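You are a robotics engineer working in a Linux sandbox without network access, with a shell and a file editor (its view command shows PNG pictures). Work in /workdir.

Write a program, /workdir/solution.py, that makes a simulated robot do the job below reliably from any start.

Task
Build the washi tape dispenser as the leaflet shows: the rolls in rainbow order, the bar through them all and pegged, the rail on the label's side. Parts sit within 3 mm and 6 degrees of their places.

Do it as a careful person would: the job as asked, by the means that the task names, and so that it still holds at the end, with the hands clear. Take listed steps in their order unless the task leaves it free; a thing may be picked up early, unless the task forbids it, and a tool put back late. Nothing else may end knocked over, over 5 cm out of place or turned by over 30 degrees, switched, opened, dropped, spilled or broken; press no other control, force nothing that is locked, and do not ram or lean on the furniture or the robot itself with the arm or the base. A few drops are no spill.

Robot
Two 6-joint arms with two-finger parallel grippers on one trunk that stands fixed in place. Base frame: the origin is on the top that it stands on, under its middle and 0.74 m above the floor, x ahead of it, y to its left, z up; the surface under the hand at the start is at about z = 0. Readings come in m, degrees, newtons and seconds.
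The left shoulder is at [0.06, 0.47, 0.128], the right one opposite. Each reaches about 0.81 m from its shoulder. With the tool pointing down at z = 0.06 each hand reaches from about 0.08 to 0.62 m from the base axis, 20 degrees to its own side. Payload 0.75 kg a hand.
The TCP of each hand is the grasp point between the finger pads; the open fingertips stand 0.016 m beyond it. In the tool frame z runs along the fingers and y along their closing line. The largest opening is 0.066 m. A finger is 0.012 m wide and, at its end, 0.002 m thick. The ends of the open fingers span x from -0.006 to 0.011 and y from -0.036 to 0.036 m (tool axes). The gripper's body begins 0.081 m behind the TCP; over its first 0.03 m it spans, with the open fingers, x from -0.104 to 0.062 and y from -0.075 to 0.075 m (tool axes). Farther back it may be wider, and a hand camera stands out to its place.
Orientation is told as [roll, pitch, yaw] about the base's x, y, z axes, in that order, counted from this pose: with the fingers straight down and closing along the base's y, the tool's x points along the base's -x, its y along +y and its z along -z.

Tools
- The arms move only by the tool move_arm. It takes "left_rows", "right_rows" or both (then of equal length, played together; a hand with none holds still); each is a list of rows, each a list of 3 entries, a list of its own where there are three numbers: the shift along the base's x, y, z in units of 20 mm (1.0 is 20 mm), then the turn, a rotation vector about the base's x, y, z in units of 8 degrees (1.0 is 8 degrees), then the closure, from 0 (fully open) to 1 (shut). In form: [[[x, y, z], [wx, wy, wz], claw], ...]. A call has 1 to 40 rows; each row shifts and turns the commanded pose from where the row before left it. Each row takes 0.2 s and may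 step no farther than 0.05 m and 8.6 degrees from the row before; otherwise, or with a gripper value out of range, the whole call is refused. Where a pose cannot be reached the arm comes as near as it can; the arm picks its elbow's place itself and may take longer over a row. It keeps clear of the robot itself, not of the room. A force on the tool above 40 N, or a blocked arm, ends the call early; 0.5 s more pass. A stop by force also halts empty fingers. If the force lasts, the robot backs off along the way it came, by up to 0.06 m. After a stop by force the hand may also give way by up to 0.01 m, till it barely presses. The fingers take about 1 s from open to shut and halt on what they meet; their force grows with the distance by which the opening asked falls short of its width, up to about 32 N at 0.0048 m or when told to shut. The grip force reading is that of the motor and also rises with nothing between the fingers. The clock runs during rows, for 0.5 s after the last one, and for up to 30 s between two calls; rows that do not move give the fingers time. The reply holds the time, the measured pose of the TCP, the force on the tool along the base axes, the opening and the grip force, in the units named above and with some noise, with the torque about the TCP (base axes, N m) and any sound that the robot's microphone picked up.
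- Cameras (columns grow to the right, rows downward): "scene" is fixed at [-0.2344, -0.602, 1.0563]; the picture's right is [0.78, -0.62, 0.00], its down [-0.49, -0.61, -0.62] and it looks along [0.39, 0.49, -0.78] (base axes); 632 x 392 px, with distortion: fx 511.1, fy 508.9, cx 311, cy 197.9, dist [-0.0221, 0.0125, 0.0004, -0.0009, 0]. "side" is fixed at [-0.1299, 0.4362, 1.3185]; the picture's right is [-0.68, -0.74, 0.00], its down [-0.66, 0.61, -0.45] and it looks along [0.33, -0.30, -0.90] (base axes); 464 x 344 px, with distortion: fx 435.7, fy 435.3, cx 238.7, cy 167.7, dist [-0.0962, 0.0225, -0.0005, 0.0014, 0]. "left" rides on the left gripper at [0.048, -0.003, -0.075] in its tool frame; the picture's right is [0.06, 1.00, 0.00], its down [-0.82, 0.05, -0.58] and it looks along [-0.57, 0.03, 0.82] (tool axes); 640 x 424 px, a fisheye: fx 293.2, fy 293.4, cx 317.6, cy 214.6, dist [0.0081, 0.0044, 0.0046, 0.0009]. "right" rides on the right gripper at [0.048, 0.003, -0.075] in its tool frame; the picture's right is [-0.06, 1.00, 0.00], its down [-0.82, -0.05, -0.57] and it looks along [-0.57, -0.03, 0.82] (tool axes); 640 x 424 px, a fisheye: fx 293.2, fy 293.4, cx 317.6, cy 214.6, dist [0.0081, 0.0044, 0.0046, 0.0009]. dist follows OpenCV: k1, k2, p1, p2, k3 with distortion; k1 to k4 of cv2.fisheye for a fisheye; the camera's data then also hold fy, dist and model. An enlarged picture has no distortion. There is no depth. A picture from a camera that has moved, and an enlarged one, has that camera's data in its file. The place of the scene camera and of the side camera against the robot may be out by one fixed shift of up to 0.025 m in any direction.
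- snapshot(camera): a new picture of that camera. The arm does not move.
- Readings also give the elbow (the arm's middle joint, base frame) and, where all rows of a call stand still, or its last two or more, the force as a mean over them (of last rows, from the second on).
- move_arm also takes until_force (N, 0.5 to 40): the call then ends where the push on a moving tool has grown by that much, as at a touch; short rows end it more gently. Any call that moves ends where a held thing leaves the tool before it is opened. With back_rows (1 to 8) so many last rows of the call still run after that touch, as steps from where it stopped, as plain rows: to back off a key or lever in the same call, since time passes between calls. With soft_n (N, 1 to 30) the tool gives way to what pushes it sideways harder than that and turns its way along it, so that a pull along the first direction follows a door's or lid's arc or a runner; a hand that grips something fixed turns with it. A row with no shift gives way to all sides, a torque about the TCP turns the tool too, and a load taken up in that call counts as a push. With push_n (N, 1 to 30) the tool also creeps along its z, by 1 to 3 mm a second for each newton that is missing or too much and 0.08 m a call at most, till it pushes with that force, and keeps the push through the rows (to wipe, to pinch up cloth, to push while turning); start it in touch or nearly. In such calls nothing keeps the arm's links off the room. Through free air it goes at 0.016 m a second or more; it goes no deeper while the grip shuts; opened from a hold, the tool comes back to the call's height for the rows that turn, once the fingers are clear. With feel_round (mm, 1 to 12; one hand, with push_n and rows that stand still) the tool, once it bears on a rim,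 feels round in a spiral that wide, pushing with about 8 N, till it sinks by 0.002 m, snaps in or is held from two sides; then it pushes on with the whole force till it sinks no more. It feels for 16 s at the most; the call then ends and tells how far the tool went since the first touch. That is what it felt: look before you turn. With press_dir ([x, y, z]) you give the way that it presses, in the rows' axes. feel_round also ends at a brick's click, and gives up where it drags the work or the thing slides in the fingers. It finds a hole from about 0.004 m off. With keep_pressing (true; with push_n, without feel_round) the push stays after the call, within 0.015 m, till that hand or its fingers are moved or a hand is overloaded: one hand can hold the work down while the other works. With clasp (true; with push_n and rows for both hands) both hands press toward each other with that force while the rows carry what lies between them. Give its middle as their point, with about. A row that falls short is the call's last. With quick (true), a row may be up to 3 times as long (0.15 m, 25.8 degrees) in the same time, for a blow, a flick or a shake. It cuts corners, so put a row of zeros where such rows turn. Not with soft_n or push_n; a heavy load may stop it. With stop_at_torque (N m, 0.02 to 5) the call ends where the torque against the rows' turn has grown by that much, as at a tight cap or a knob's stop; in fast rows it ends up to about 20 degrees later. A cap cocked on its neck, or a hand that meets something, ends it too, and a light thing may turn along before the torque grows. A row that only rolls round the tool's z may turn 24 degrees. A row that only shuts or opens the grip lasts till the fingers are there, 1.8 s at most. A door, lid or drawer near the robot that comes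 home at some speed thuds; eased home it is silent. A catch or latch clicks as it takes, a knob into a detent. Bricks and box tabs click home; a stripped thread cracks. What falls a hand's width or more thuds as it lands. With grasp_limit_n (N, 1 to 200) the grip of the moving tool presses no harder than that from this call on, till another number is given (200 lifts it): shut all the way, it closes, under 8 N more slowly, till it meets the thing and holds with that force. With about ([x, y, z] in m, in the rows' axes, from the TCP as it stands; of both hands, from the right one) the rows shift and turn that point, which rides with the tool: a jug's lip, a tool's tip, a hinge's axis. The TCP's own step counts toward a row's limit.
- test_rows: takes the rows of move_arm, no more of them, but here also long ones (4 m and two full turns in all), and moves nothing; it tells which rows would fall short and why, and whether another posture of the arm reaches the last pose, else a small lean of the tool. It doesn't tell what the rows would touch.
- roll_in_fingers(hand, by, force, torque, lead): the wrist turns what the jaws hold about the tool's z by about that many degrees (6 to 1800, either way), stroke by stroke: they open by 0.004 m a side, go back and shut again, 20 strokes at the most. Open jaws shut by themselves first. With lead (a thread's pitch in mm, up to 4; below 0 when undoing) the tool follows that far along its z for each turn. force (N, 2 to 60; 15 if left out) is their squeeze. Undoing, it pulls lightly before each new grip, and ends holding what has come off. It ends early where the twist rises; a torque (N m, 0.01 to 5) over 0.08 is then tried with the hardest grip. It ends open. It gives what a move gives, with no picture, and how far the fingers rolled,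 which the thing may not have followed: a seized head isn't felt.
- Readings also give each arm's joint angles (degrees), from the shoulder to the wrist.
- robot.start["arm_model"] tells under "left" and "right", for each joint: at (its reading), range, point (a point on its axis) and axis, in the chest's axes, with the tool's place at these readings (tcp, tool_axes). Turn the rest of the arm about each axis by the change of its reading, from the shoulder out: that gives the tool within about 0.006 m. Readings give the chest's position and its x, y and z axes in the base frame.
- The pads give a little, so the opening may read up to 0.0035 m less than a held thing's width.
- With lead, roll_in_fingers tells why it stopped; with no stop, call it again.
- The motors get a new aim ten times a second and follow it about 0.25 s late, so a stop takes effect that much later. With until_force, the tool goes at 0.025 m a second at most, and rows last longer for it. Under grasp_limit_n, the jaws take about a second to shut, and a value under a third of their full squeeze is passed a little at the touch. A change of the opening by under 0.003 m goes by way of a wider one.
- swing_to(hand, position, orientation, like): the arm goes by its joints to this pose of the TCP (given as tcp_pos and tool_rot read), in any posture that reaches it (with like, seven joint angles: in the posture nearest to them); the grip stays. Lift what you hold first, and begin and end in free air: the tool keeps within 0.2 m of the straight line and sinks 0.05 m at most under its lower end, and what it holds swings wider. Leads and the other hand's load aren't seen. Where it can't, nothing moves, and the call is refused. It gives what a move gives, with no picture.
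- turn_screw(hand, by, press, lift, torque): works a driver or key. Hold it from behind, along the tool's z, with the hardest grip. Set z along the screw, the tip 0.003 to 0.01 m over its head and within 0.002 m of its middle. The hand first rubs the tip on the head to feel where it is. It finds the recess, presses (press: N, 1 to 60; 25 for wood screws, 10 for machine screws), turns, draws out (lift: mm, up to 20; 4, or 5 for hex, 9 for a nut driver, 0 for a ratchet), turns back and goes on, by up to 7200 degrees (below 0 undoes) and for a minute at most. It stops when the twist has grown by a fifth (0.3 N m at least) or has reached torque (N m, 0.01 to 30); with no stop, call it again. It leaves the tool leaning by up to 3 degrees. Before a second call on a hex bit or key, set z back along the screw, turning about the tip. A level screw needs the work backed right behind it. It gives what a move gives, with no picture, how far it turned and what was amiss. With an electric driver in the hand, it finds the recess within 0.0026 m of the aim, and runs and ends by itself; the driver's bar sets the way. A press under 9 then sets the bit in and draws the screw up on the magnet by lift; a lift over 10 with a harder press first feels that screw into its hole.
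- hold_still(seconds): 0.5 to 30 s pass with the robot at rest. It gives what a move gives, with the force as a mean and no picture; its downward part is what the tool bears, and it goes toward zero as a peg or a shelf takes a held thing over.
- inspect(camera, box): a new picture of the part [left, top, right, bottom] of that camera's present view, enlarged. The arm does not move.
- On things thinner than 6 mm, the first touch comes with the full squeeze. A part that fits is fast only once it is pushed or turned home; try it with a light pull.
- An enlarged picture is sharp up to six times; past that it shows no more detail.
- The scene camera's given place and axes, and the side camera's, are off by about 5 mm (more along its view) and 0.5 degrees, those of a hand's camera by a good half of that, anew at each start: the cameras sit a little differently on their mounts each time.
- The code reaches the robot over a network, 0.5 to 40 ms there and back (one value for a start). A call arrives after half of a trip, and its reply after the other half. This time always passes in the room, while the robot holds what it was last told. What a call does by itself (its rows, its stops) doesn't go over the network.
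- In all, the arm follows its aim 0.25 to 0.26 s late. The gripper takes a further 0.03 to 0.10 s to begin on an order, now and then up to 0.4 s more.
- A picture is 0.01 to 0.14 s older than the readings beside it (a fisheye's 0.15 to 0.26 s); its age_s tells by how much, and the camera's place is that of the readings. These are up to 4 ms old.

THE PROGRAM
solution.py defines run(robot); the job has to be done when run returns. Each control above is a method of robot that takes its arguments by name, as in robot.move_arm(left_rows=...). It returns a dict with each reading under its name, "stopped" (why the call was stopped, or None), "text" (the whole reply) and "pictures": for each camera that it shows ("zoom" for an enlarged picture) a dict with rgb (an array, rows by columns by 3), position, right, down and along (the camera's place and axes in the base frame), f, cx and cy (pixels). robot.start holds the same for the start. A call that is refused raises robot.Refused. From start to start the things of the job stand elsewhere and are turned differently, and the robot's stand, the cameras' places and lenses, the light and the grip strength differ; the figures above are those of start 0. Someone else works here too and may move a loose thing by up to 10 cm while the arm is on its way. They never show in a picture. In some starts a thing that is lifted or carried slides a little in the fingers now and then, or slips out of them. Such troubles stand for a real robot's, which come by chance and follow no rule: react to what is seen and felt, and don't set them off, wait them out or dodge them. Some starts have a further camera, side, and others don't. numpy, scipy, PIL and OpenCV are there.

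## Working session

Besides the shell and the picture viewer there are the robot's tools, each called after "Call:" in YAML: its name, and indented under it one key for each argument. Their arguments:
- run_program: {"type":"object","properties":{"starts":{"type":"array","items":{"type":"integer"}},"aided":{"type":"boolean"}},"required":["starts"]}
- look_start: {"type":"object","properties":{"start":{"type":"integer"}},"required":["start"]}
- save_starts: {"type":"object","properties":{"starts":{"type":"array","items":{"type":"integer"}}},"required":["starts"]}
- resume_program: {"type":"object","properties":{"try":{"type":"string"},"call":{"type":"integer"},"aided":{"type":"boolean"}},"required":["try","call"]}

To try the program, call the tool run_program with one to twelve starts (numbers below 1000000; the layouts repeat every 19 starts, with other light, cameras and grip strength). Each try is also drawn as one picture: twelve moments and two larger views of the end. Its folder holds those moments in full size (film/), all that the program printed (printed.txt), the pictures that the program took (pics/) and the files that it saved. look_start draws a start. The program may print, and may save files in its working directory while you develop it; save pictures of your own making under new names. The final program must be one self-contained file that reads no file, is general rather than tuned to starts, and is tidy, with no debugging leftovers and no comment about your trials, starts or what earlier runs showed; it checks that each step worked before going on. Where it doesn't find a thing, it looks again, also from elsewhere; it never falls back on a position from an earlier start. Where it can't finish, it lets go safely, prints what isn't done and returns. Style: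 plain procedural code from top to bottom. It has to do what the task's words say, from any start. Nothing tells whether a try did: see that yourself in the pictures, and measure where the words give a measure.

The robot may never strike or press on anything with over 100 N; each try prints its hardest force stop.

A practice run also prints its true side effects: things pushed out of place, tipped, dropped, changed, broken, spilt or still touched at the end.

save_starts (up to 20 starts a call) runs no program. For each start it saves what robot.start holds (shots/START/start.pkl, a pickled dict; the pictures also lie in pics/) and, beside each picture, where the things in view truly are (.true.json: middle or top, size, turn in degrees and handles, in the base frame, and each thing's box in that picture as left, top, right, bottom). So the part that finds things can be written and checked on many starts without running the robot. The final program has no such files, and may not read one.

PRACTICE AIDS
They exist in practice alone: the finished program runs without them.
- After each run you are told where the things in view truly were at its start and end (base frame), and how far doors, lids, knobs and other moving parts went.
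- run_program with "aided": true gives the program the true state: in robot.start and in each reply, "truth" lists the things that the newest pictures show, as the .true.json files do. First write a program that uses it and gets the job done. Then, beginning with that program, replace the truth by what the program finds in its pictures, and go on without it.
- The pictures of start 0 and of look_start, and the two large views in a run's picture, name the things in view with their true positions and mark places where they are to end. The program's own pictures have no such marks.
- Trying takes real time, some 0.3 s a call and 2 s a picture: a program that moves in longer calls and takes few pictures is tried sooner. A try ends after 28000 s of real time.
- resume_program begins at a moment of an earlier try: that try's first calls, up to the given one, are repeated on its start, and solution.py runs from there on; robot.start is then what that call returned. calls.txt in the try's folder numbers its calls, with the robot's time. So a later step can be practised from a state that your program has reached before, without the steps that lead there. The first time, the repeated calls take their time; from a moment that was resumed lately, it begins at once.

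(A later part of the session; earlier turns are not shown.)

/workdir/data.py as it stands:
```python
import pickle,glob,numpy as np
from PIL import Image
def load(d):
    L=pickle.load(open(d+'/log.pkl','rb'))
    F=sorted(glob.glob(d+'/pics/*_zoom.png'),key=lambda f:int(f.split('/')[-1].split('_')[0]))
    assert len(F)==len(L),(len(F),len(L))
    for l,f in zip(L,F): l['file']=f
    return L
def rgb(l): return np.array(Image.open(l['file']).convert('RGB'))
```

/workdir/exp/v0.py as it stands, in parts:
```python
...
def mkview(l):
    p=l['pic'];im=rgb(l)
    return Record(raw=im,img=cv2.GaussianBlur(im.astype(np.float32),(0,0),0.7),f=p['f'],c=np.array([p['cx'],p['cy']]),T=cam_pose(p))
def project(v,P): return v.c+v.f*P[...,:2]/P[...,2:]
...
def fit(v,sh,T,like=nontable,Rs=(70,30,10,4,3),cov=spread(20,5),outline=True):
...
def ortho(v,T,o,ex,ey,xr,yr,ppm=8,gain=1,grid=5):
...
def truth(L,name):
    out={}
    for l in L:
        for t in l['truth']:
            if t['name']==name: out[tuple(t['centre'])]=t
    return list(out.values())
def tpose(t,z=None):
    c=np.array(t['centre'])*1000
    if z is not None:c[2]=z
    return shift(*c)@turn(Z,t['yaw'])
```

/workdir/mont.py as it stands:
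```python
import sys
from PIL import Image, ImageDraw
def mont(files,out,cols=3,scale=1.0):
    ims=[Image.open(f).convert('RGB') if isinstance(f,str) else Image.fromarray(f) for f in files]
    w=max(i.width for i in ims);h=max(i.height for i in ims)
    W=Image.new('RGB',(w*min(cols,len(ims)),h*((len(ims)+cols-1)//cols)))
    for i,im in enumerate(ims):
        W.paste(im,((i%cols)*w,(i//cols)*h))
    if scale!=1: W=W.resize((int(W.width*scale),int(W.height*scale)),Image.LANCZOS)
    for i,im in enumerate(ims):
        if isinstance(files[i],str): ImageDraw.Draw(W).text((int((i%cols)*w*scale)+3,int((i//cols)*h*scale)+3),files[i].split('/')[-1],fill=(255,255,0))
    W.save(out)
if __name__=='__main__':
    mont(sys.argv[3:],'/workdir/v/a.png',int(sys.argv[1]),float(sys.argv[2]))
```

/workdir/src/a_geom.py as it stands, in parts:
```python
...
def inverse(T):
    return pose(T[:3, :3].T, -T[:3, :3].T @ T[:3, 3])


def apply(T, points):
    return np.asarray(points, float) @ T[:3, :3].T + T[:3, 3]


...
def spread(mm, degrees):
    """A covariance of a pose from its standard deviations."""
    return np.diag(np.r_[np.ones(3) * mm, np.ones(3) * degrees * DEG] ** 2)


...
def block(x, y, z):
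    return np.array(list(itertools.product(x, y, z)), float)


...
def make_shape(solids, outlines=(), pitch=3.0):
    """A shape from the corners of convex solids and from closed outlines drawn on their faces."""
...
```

```bash
cd /workdir && python3 -c "
from data import *;from mont import mont
L=load('runs/006_start12');L2=load('runs/006_start18')
print([(i,l['tag'][:5],l['cam']) for i,l in enumerate(L)]);print([(i,l['tag'][:5],l['cam']) for i,l in enumerate(L2)][14:])
mont([l['file'] for l in L2 if l['tag'] in('finger','hand')],'v/a.png',2,1.0)
mont([l['file'] for l in L+L2 if l['tag'] in('grab',)][1::2],'v/b.png',3,0.7)
"
```

```text
[(0, 'end c', 'scene'), (1, 'end c', 'scene'), (2, 'lock ', 'scene'), (3, 'lock ', 'scene'), (4, 'dotte', 'scene'), (5, 'notch', 'scene'), (6, 'spind', 'scene'), (7, 'end c', 'side'), (8, 'end c', 'side'), (9, 'lock ', 'side'), (10, 'lock ', 'side'), (11, 'dotte', 'side'), (12, 'notch', 'side'), (13, 'spind', 'side'), (14, 'end c', 'left'), (15, 'end c', 'left'), (16, 'notch', 'right'), (17, 'notch', 'right'), (18, 'finge', 'side'), (19, 'hand', 'side'), (20, 'own', 'left'), (21, 'finge', 'side'), (22, 'hand', 'side'), (23, 'own', 'left'), (24, 'finge', 'side'), (25, 'hand', 'side'), (26, 'own', 'left'), (27, 'finge', 'side'), (28, 'hand', 'side'), (29, 'own', 'left'), (30, 'grab', 'right'), (31, 'grab', 'right'), (32, 'grab', 'right'), (33, 'grab', 'right'), (34, 'grab', 'right'), (35, 'grab', 'scene')]
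[(14, 'end c', 'left'), (15, 'end c', 'left'), (16, 'notch', 'right'), (17, 'notch', 'right'), (18, 'finge', 'scene'), (19, 'hand', 'scene'), (20, 'own', 'left'), (21, 'finge', 'scene'), (22, 'hand', 'scene'), (23, 'own', 'left'), (24, 'finge', 'scene'), (25, 'hand', 'scene'), (26, 'own', 'left'), (27, 'finge', 'scene'), (28, 'hand', 'scene'), (29, 'own', 'left'), (30, 'grab', 'right'), (31, 'grab', 'right'), (32, 'grab', 'right'), (33, 'grab', 'right'), (34, 'grab', 'right'), (35, 'grab', 'scene')]
```

View /workdir/v/a.png

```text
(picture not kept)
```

View /workdir/v/b.png

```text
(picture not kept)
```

```bash
cd /workdir/exp && cat > m3.py <<'E'
from v0 import *
def base(a=17.5,b=22,x=59): return make_shape([block((-85,85),(-40,40),(0,a)),block((-85,-x),(-40,40),(a,b)),block((x,85),(-40,40),(a,b))])
def notgreen(C):
    a=np.log((C[...,0]+4)/(C[...,1]+4)); return np.maximum(np.clip((a+0.02)/0.1,0,1),np.clip((40-C[...,1])/10,0,1))
def light(C):
    a=np.log((C[...,0]+4)/(C[...,1]+4)); return np.clip((a-0.0)/0.06,0,1)*np.clip((0.36-a)/0.06,0,1)*np.clip((C[...,1]-50)/20,0,1)
if __name__=='__main__':
    ims=[]
    L=load(f'/workdir/runs/005_start12');B=tpose(truth(L,'dispenser base')[0],0)
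    v=mkview(L[8]);T,q,r,e=fit(v,base(),inverse(v.T)@B,notgreen,cov=spread(10,0.3));print(q,r)
    ims.append(ortho(v,T,(0,-40,0),X,Z,(-2,92),(-4,34),8,2.5));ims.append(ortho(v,T,(0,-14,0),X,Z,(-2,92),(-4,34),8,2.5))
    row1=np.hstack(ims);ims=[]
    CH=make_shape([block((-4,4),(-30,30),(0,58))])
    for s,i in ((12,14),(18,14)):
        L=load(f'/workdir/runs/006_start{s}');v=mkview(L[i]);t=max(truth(L,'end cheek'),key=lambda t:t['centre'][1])
        T,q,r,e=fit(v,CH,inverse(v.T)@tpose(t,6),light);print(q,r,inverse(T)[:3,3])
        ims.append(ortho(v,T,(4*np.sign(inverse(T)[0,3]),0,0),Y,Z,(-34,34),(8,62),11,1.1))
    row2=np.hstack(ims)
    W=min(row1.shape[1],row2.shape[1])
    Image.fromarray(np.vstack([row1[:,:W],row2[:,:W]])).save('/workdir/v/a.png')
    from mont import mont
    L=load(f'/workdir/runs/006_start12');L2=load(f'/workdir/runs/006_start18')
    mont([L[16]['file'],L2[16]['file'],L[15]['file']],'/workdir/v/b.png',3,0.8)
E
python3 m3.py
```

```text
0.7534883720930232 0.318142066200291
0.5357142857142857 0.41483412484210913 [-146.04276499  -17.73685518  129.36690482]
0.6547619047619048 0.18843247462568602 [-162.49042573  -12.02217644  100.78342258]
```

View /workdir/v/a.png

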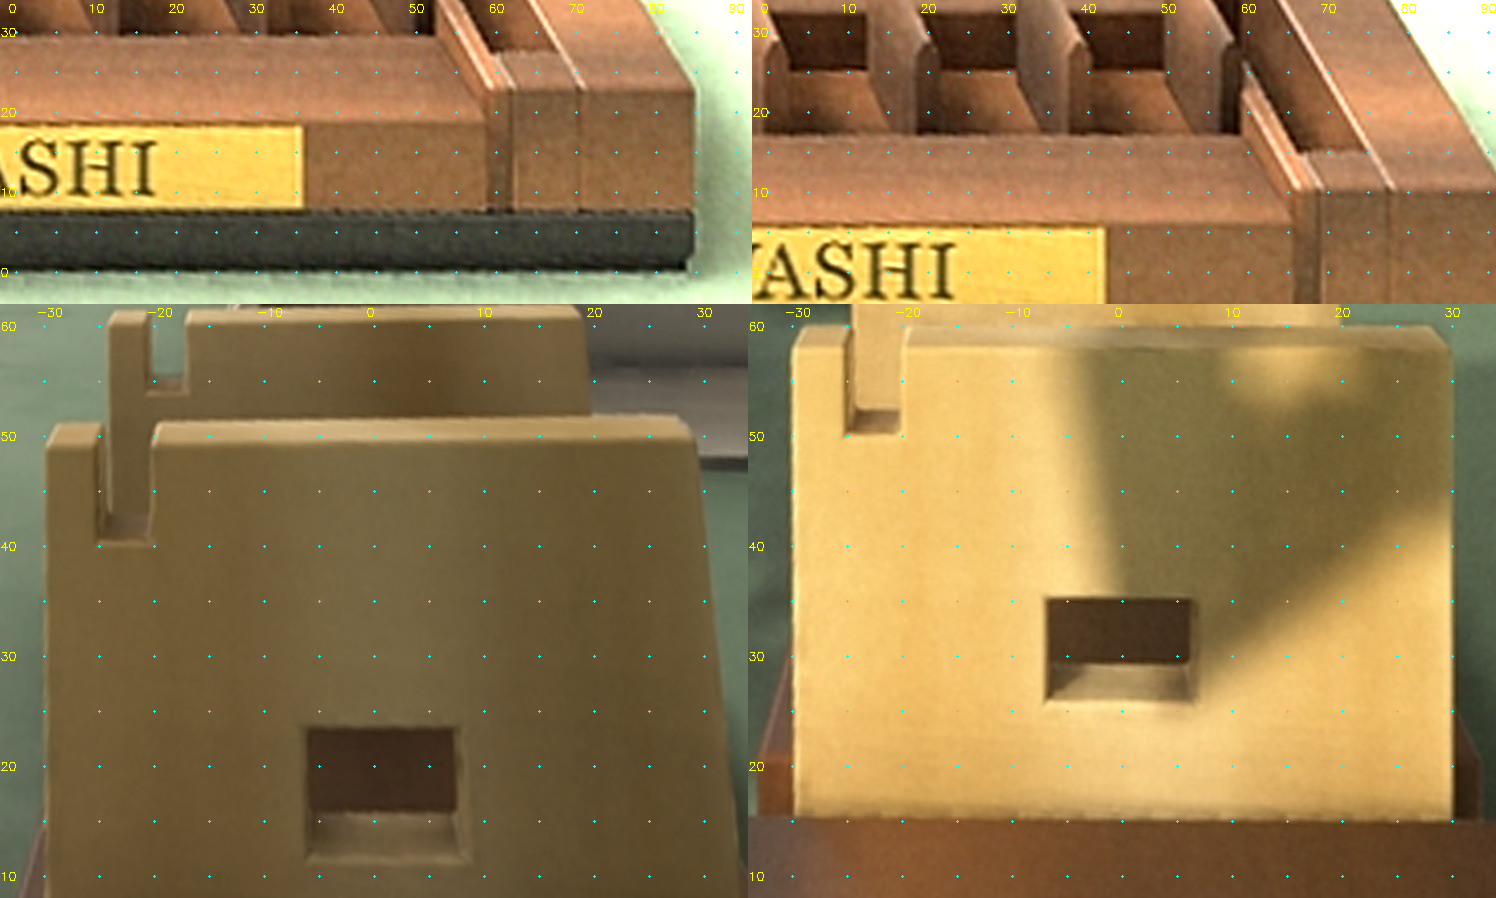

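View /workdir/v/b.png

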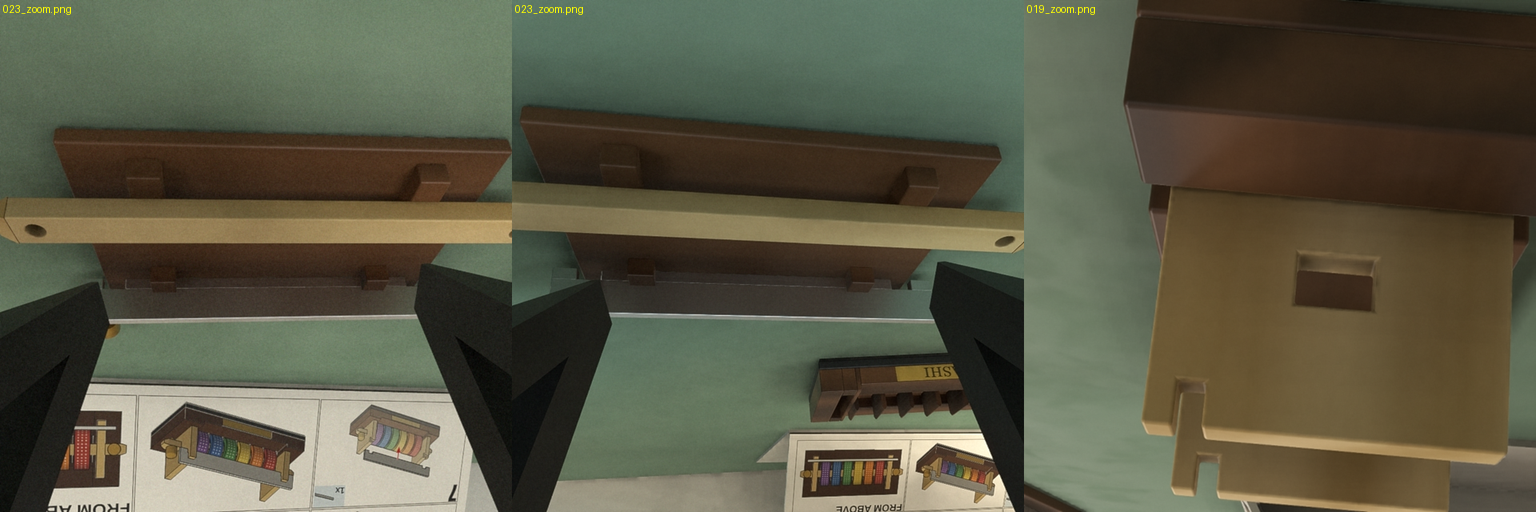

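```bash
cd /workdir/exp && cat > m4.py <<'E'
from m3 import *
from mont import mont
def wood(C):
    a=np.log((C[...,0]+4)/(C[...,1]+4)); return np.clip((a-0.1)/0.1,0,1)
rows=[]
L=load('/workdir/runs/006_start18');t=truth(L,'spindle bar')[0]
BAR=make_shape([block((-91,91),(-6,6),(-4,4))]);REST=make_shape([block((-70,70),(-45,45),(0,6))])
v=mkview(L[13]);R0=tpose(truth(L,'bar rest')[0],0);T,q,r,e=fit(v,REST,inverse(v.T)@R0,wood,cov=spread(10,.3));print(q,inverse(T)[:3,3])
rows.append(ortho(v,T,(0,0,22),X,Y,(-96,96),(-48,48),8,1.3))
L=load('/workdir/runs/006_start18')
v=mkview(L[5]);T,q,r,e=fit(v,REST,inverse(v.T)@R0,wood,cov=spread(10,.3));print(q,inverse(T)[:3,3])
v=mkview(L[16]);T,q,r,e=fit(v,REST,inverse(v.T)@R0,wood);print(q,inverse(T)[:3,3])
rows.append(ortho(v,T,(0,24,0),X,Z,(-96,96),(0,32),8,2))
L=load('/workdir/runs/005_start13')
v=mkview(L[9]);T,q,r,e=fit(v,make_shape([block((-105,105),(-35,35),(0,22))]),inverse(v.T)@tpose(truth(L,'parts holder')[0],0),wood,cov=spread(10,.3));print(q,inverse(T)[:3,3])
rows.append(ortho(v,T,(0,0,22),X,Y,(-128,128),(-38,38),6,1.3))
v=mkview(L[10]);T,q,r,e=fit(v,make_shape([block((-150,150),(-30,30),(0,7))]),inverse(v.T)@tpose(truth(L,'roll holder')[0],0),wood,cov=spread(10,.3));print(q,inverse(T)[:3,3])
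rows.append(ortho(v,T,(0,0,14),X,Y,(-100,156),(-34,34),6,1.2))
Image.fromarray(np.vstack(rows)).save('/workdir/v/a.png')
L=load('/workdir/runs/006_start12');L2=load('/workdir/runs/006_start18');ims=[]
for LL,i in ((L2,9),(L,10)):
    v=mkview(LL[i]);t=min(truth(LL,'lock peg'),key=lambda t:np.linalg.norm(project(v,apply(inverse(v.T),np.array(t['centre'])*1000))-[316,195]))
    m=(wood(v.img)>.5);ys,xs=np.nonzero(m);n,lab,st,c=cv2.connectedComponentsWithStats(m.astype(np.uint8));u=c[1+np.argmax(st[1:,4])]
    T=inverse(v.T)@tpose(t);T[:2,3]=(u-v.c)/v.f*T[2,3];print(inverse(T)[:3,3])
    if LL is L2: ims.append(ortho(v,T,(0,0,0),Y,X,(-20,20),(-12,12),20,1.3))
v=mkview(L[11]);ims.append(v.raw)
mont(ims,'/workdir/v/b.png',2)
print(L[11]['pic'])
E
python3 m4.py
```

```text
0.9172932330827067 [-207.27077304  -72.20440467  980.10422581]
0.8043478260869565 [ 395.99725385 -688.00418286  848.26085544]
0.5189873417721519 [  37.72981616 -155.80344612   93.4041909 ]
0.8111111111111111 [ 323.17596818 -146.50525783 1029.80022084]
0.9549180327868853 [ 190.7175792  -157.08267329  988.26489482]
[-277.02331042   14.490994    982.33655373]
[-755.59872256  530.34735715  508.03319926]
{'position': array([-0.1431, -1.1006,  0.5345]), 'right': array([ 0.9334, -0.3589,  0.    ]), 'down': array([-0.1233, -0.3205, -0.9392]), 'along': array([ 0.3371,  0.8766, -0.3434]), 'f': 5457.5, 'cx': 523.0, 'cy': -68.5, 'age_s': 0.015}
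```

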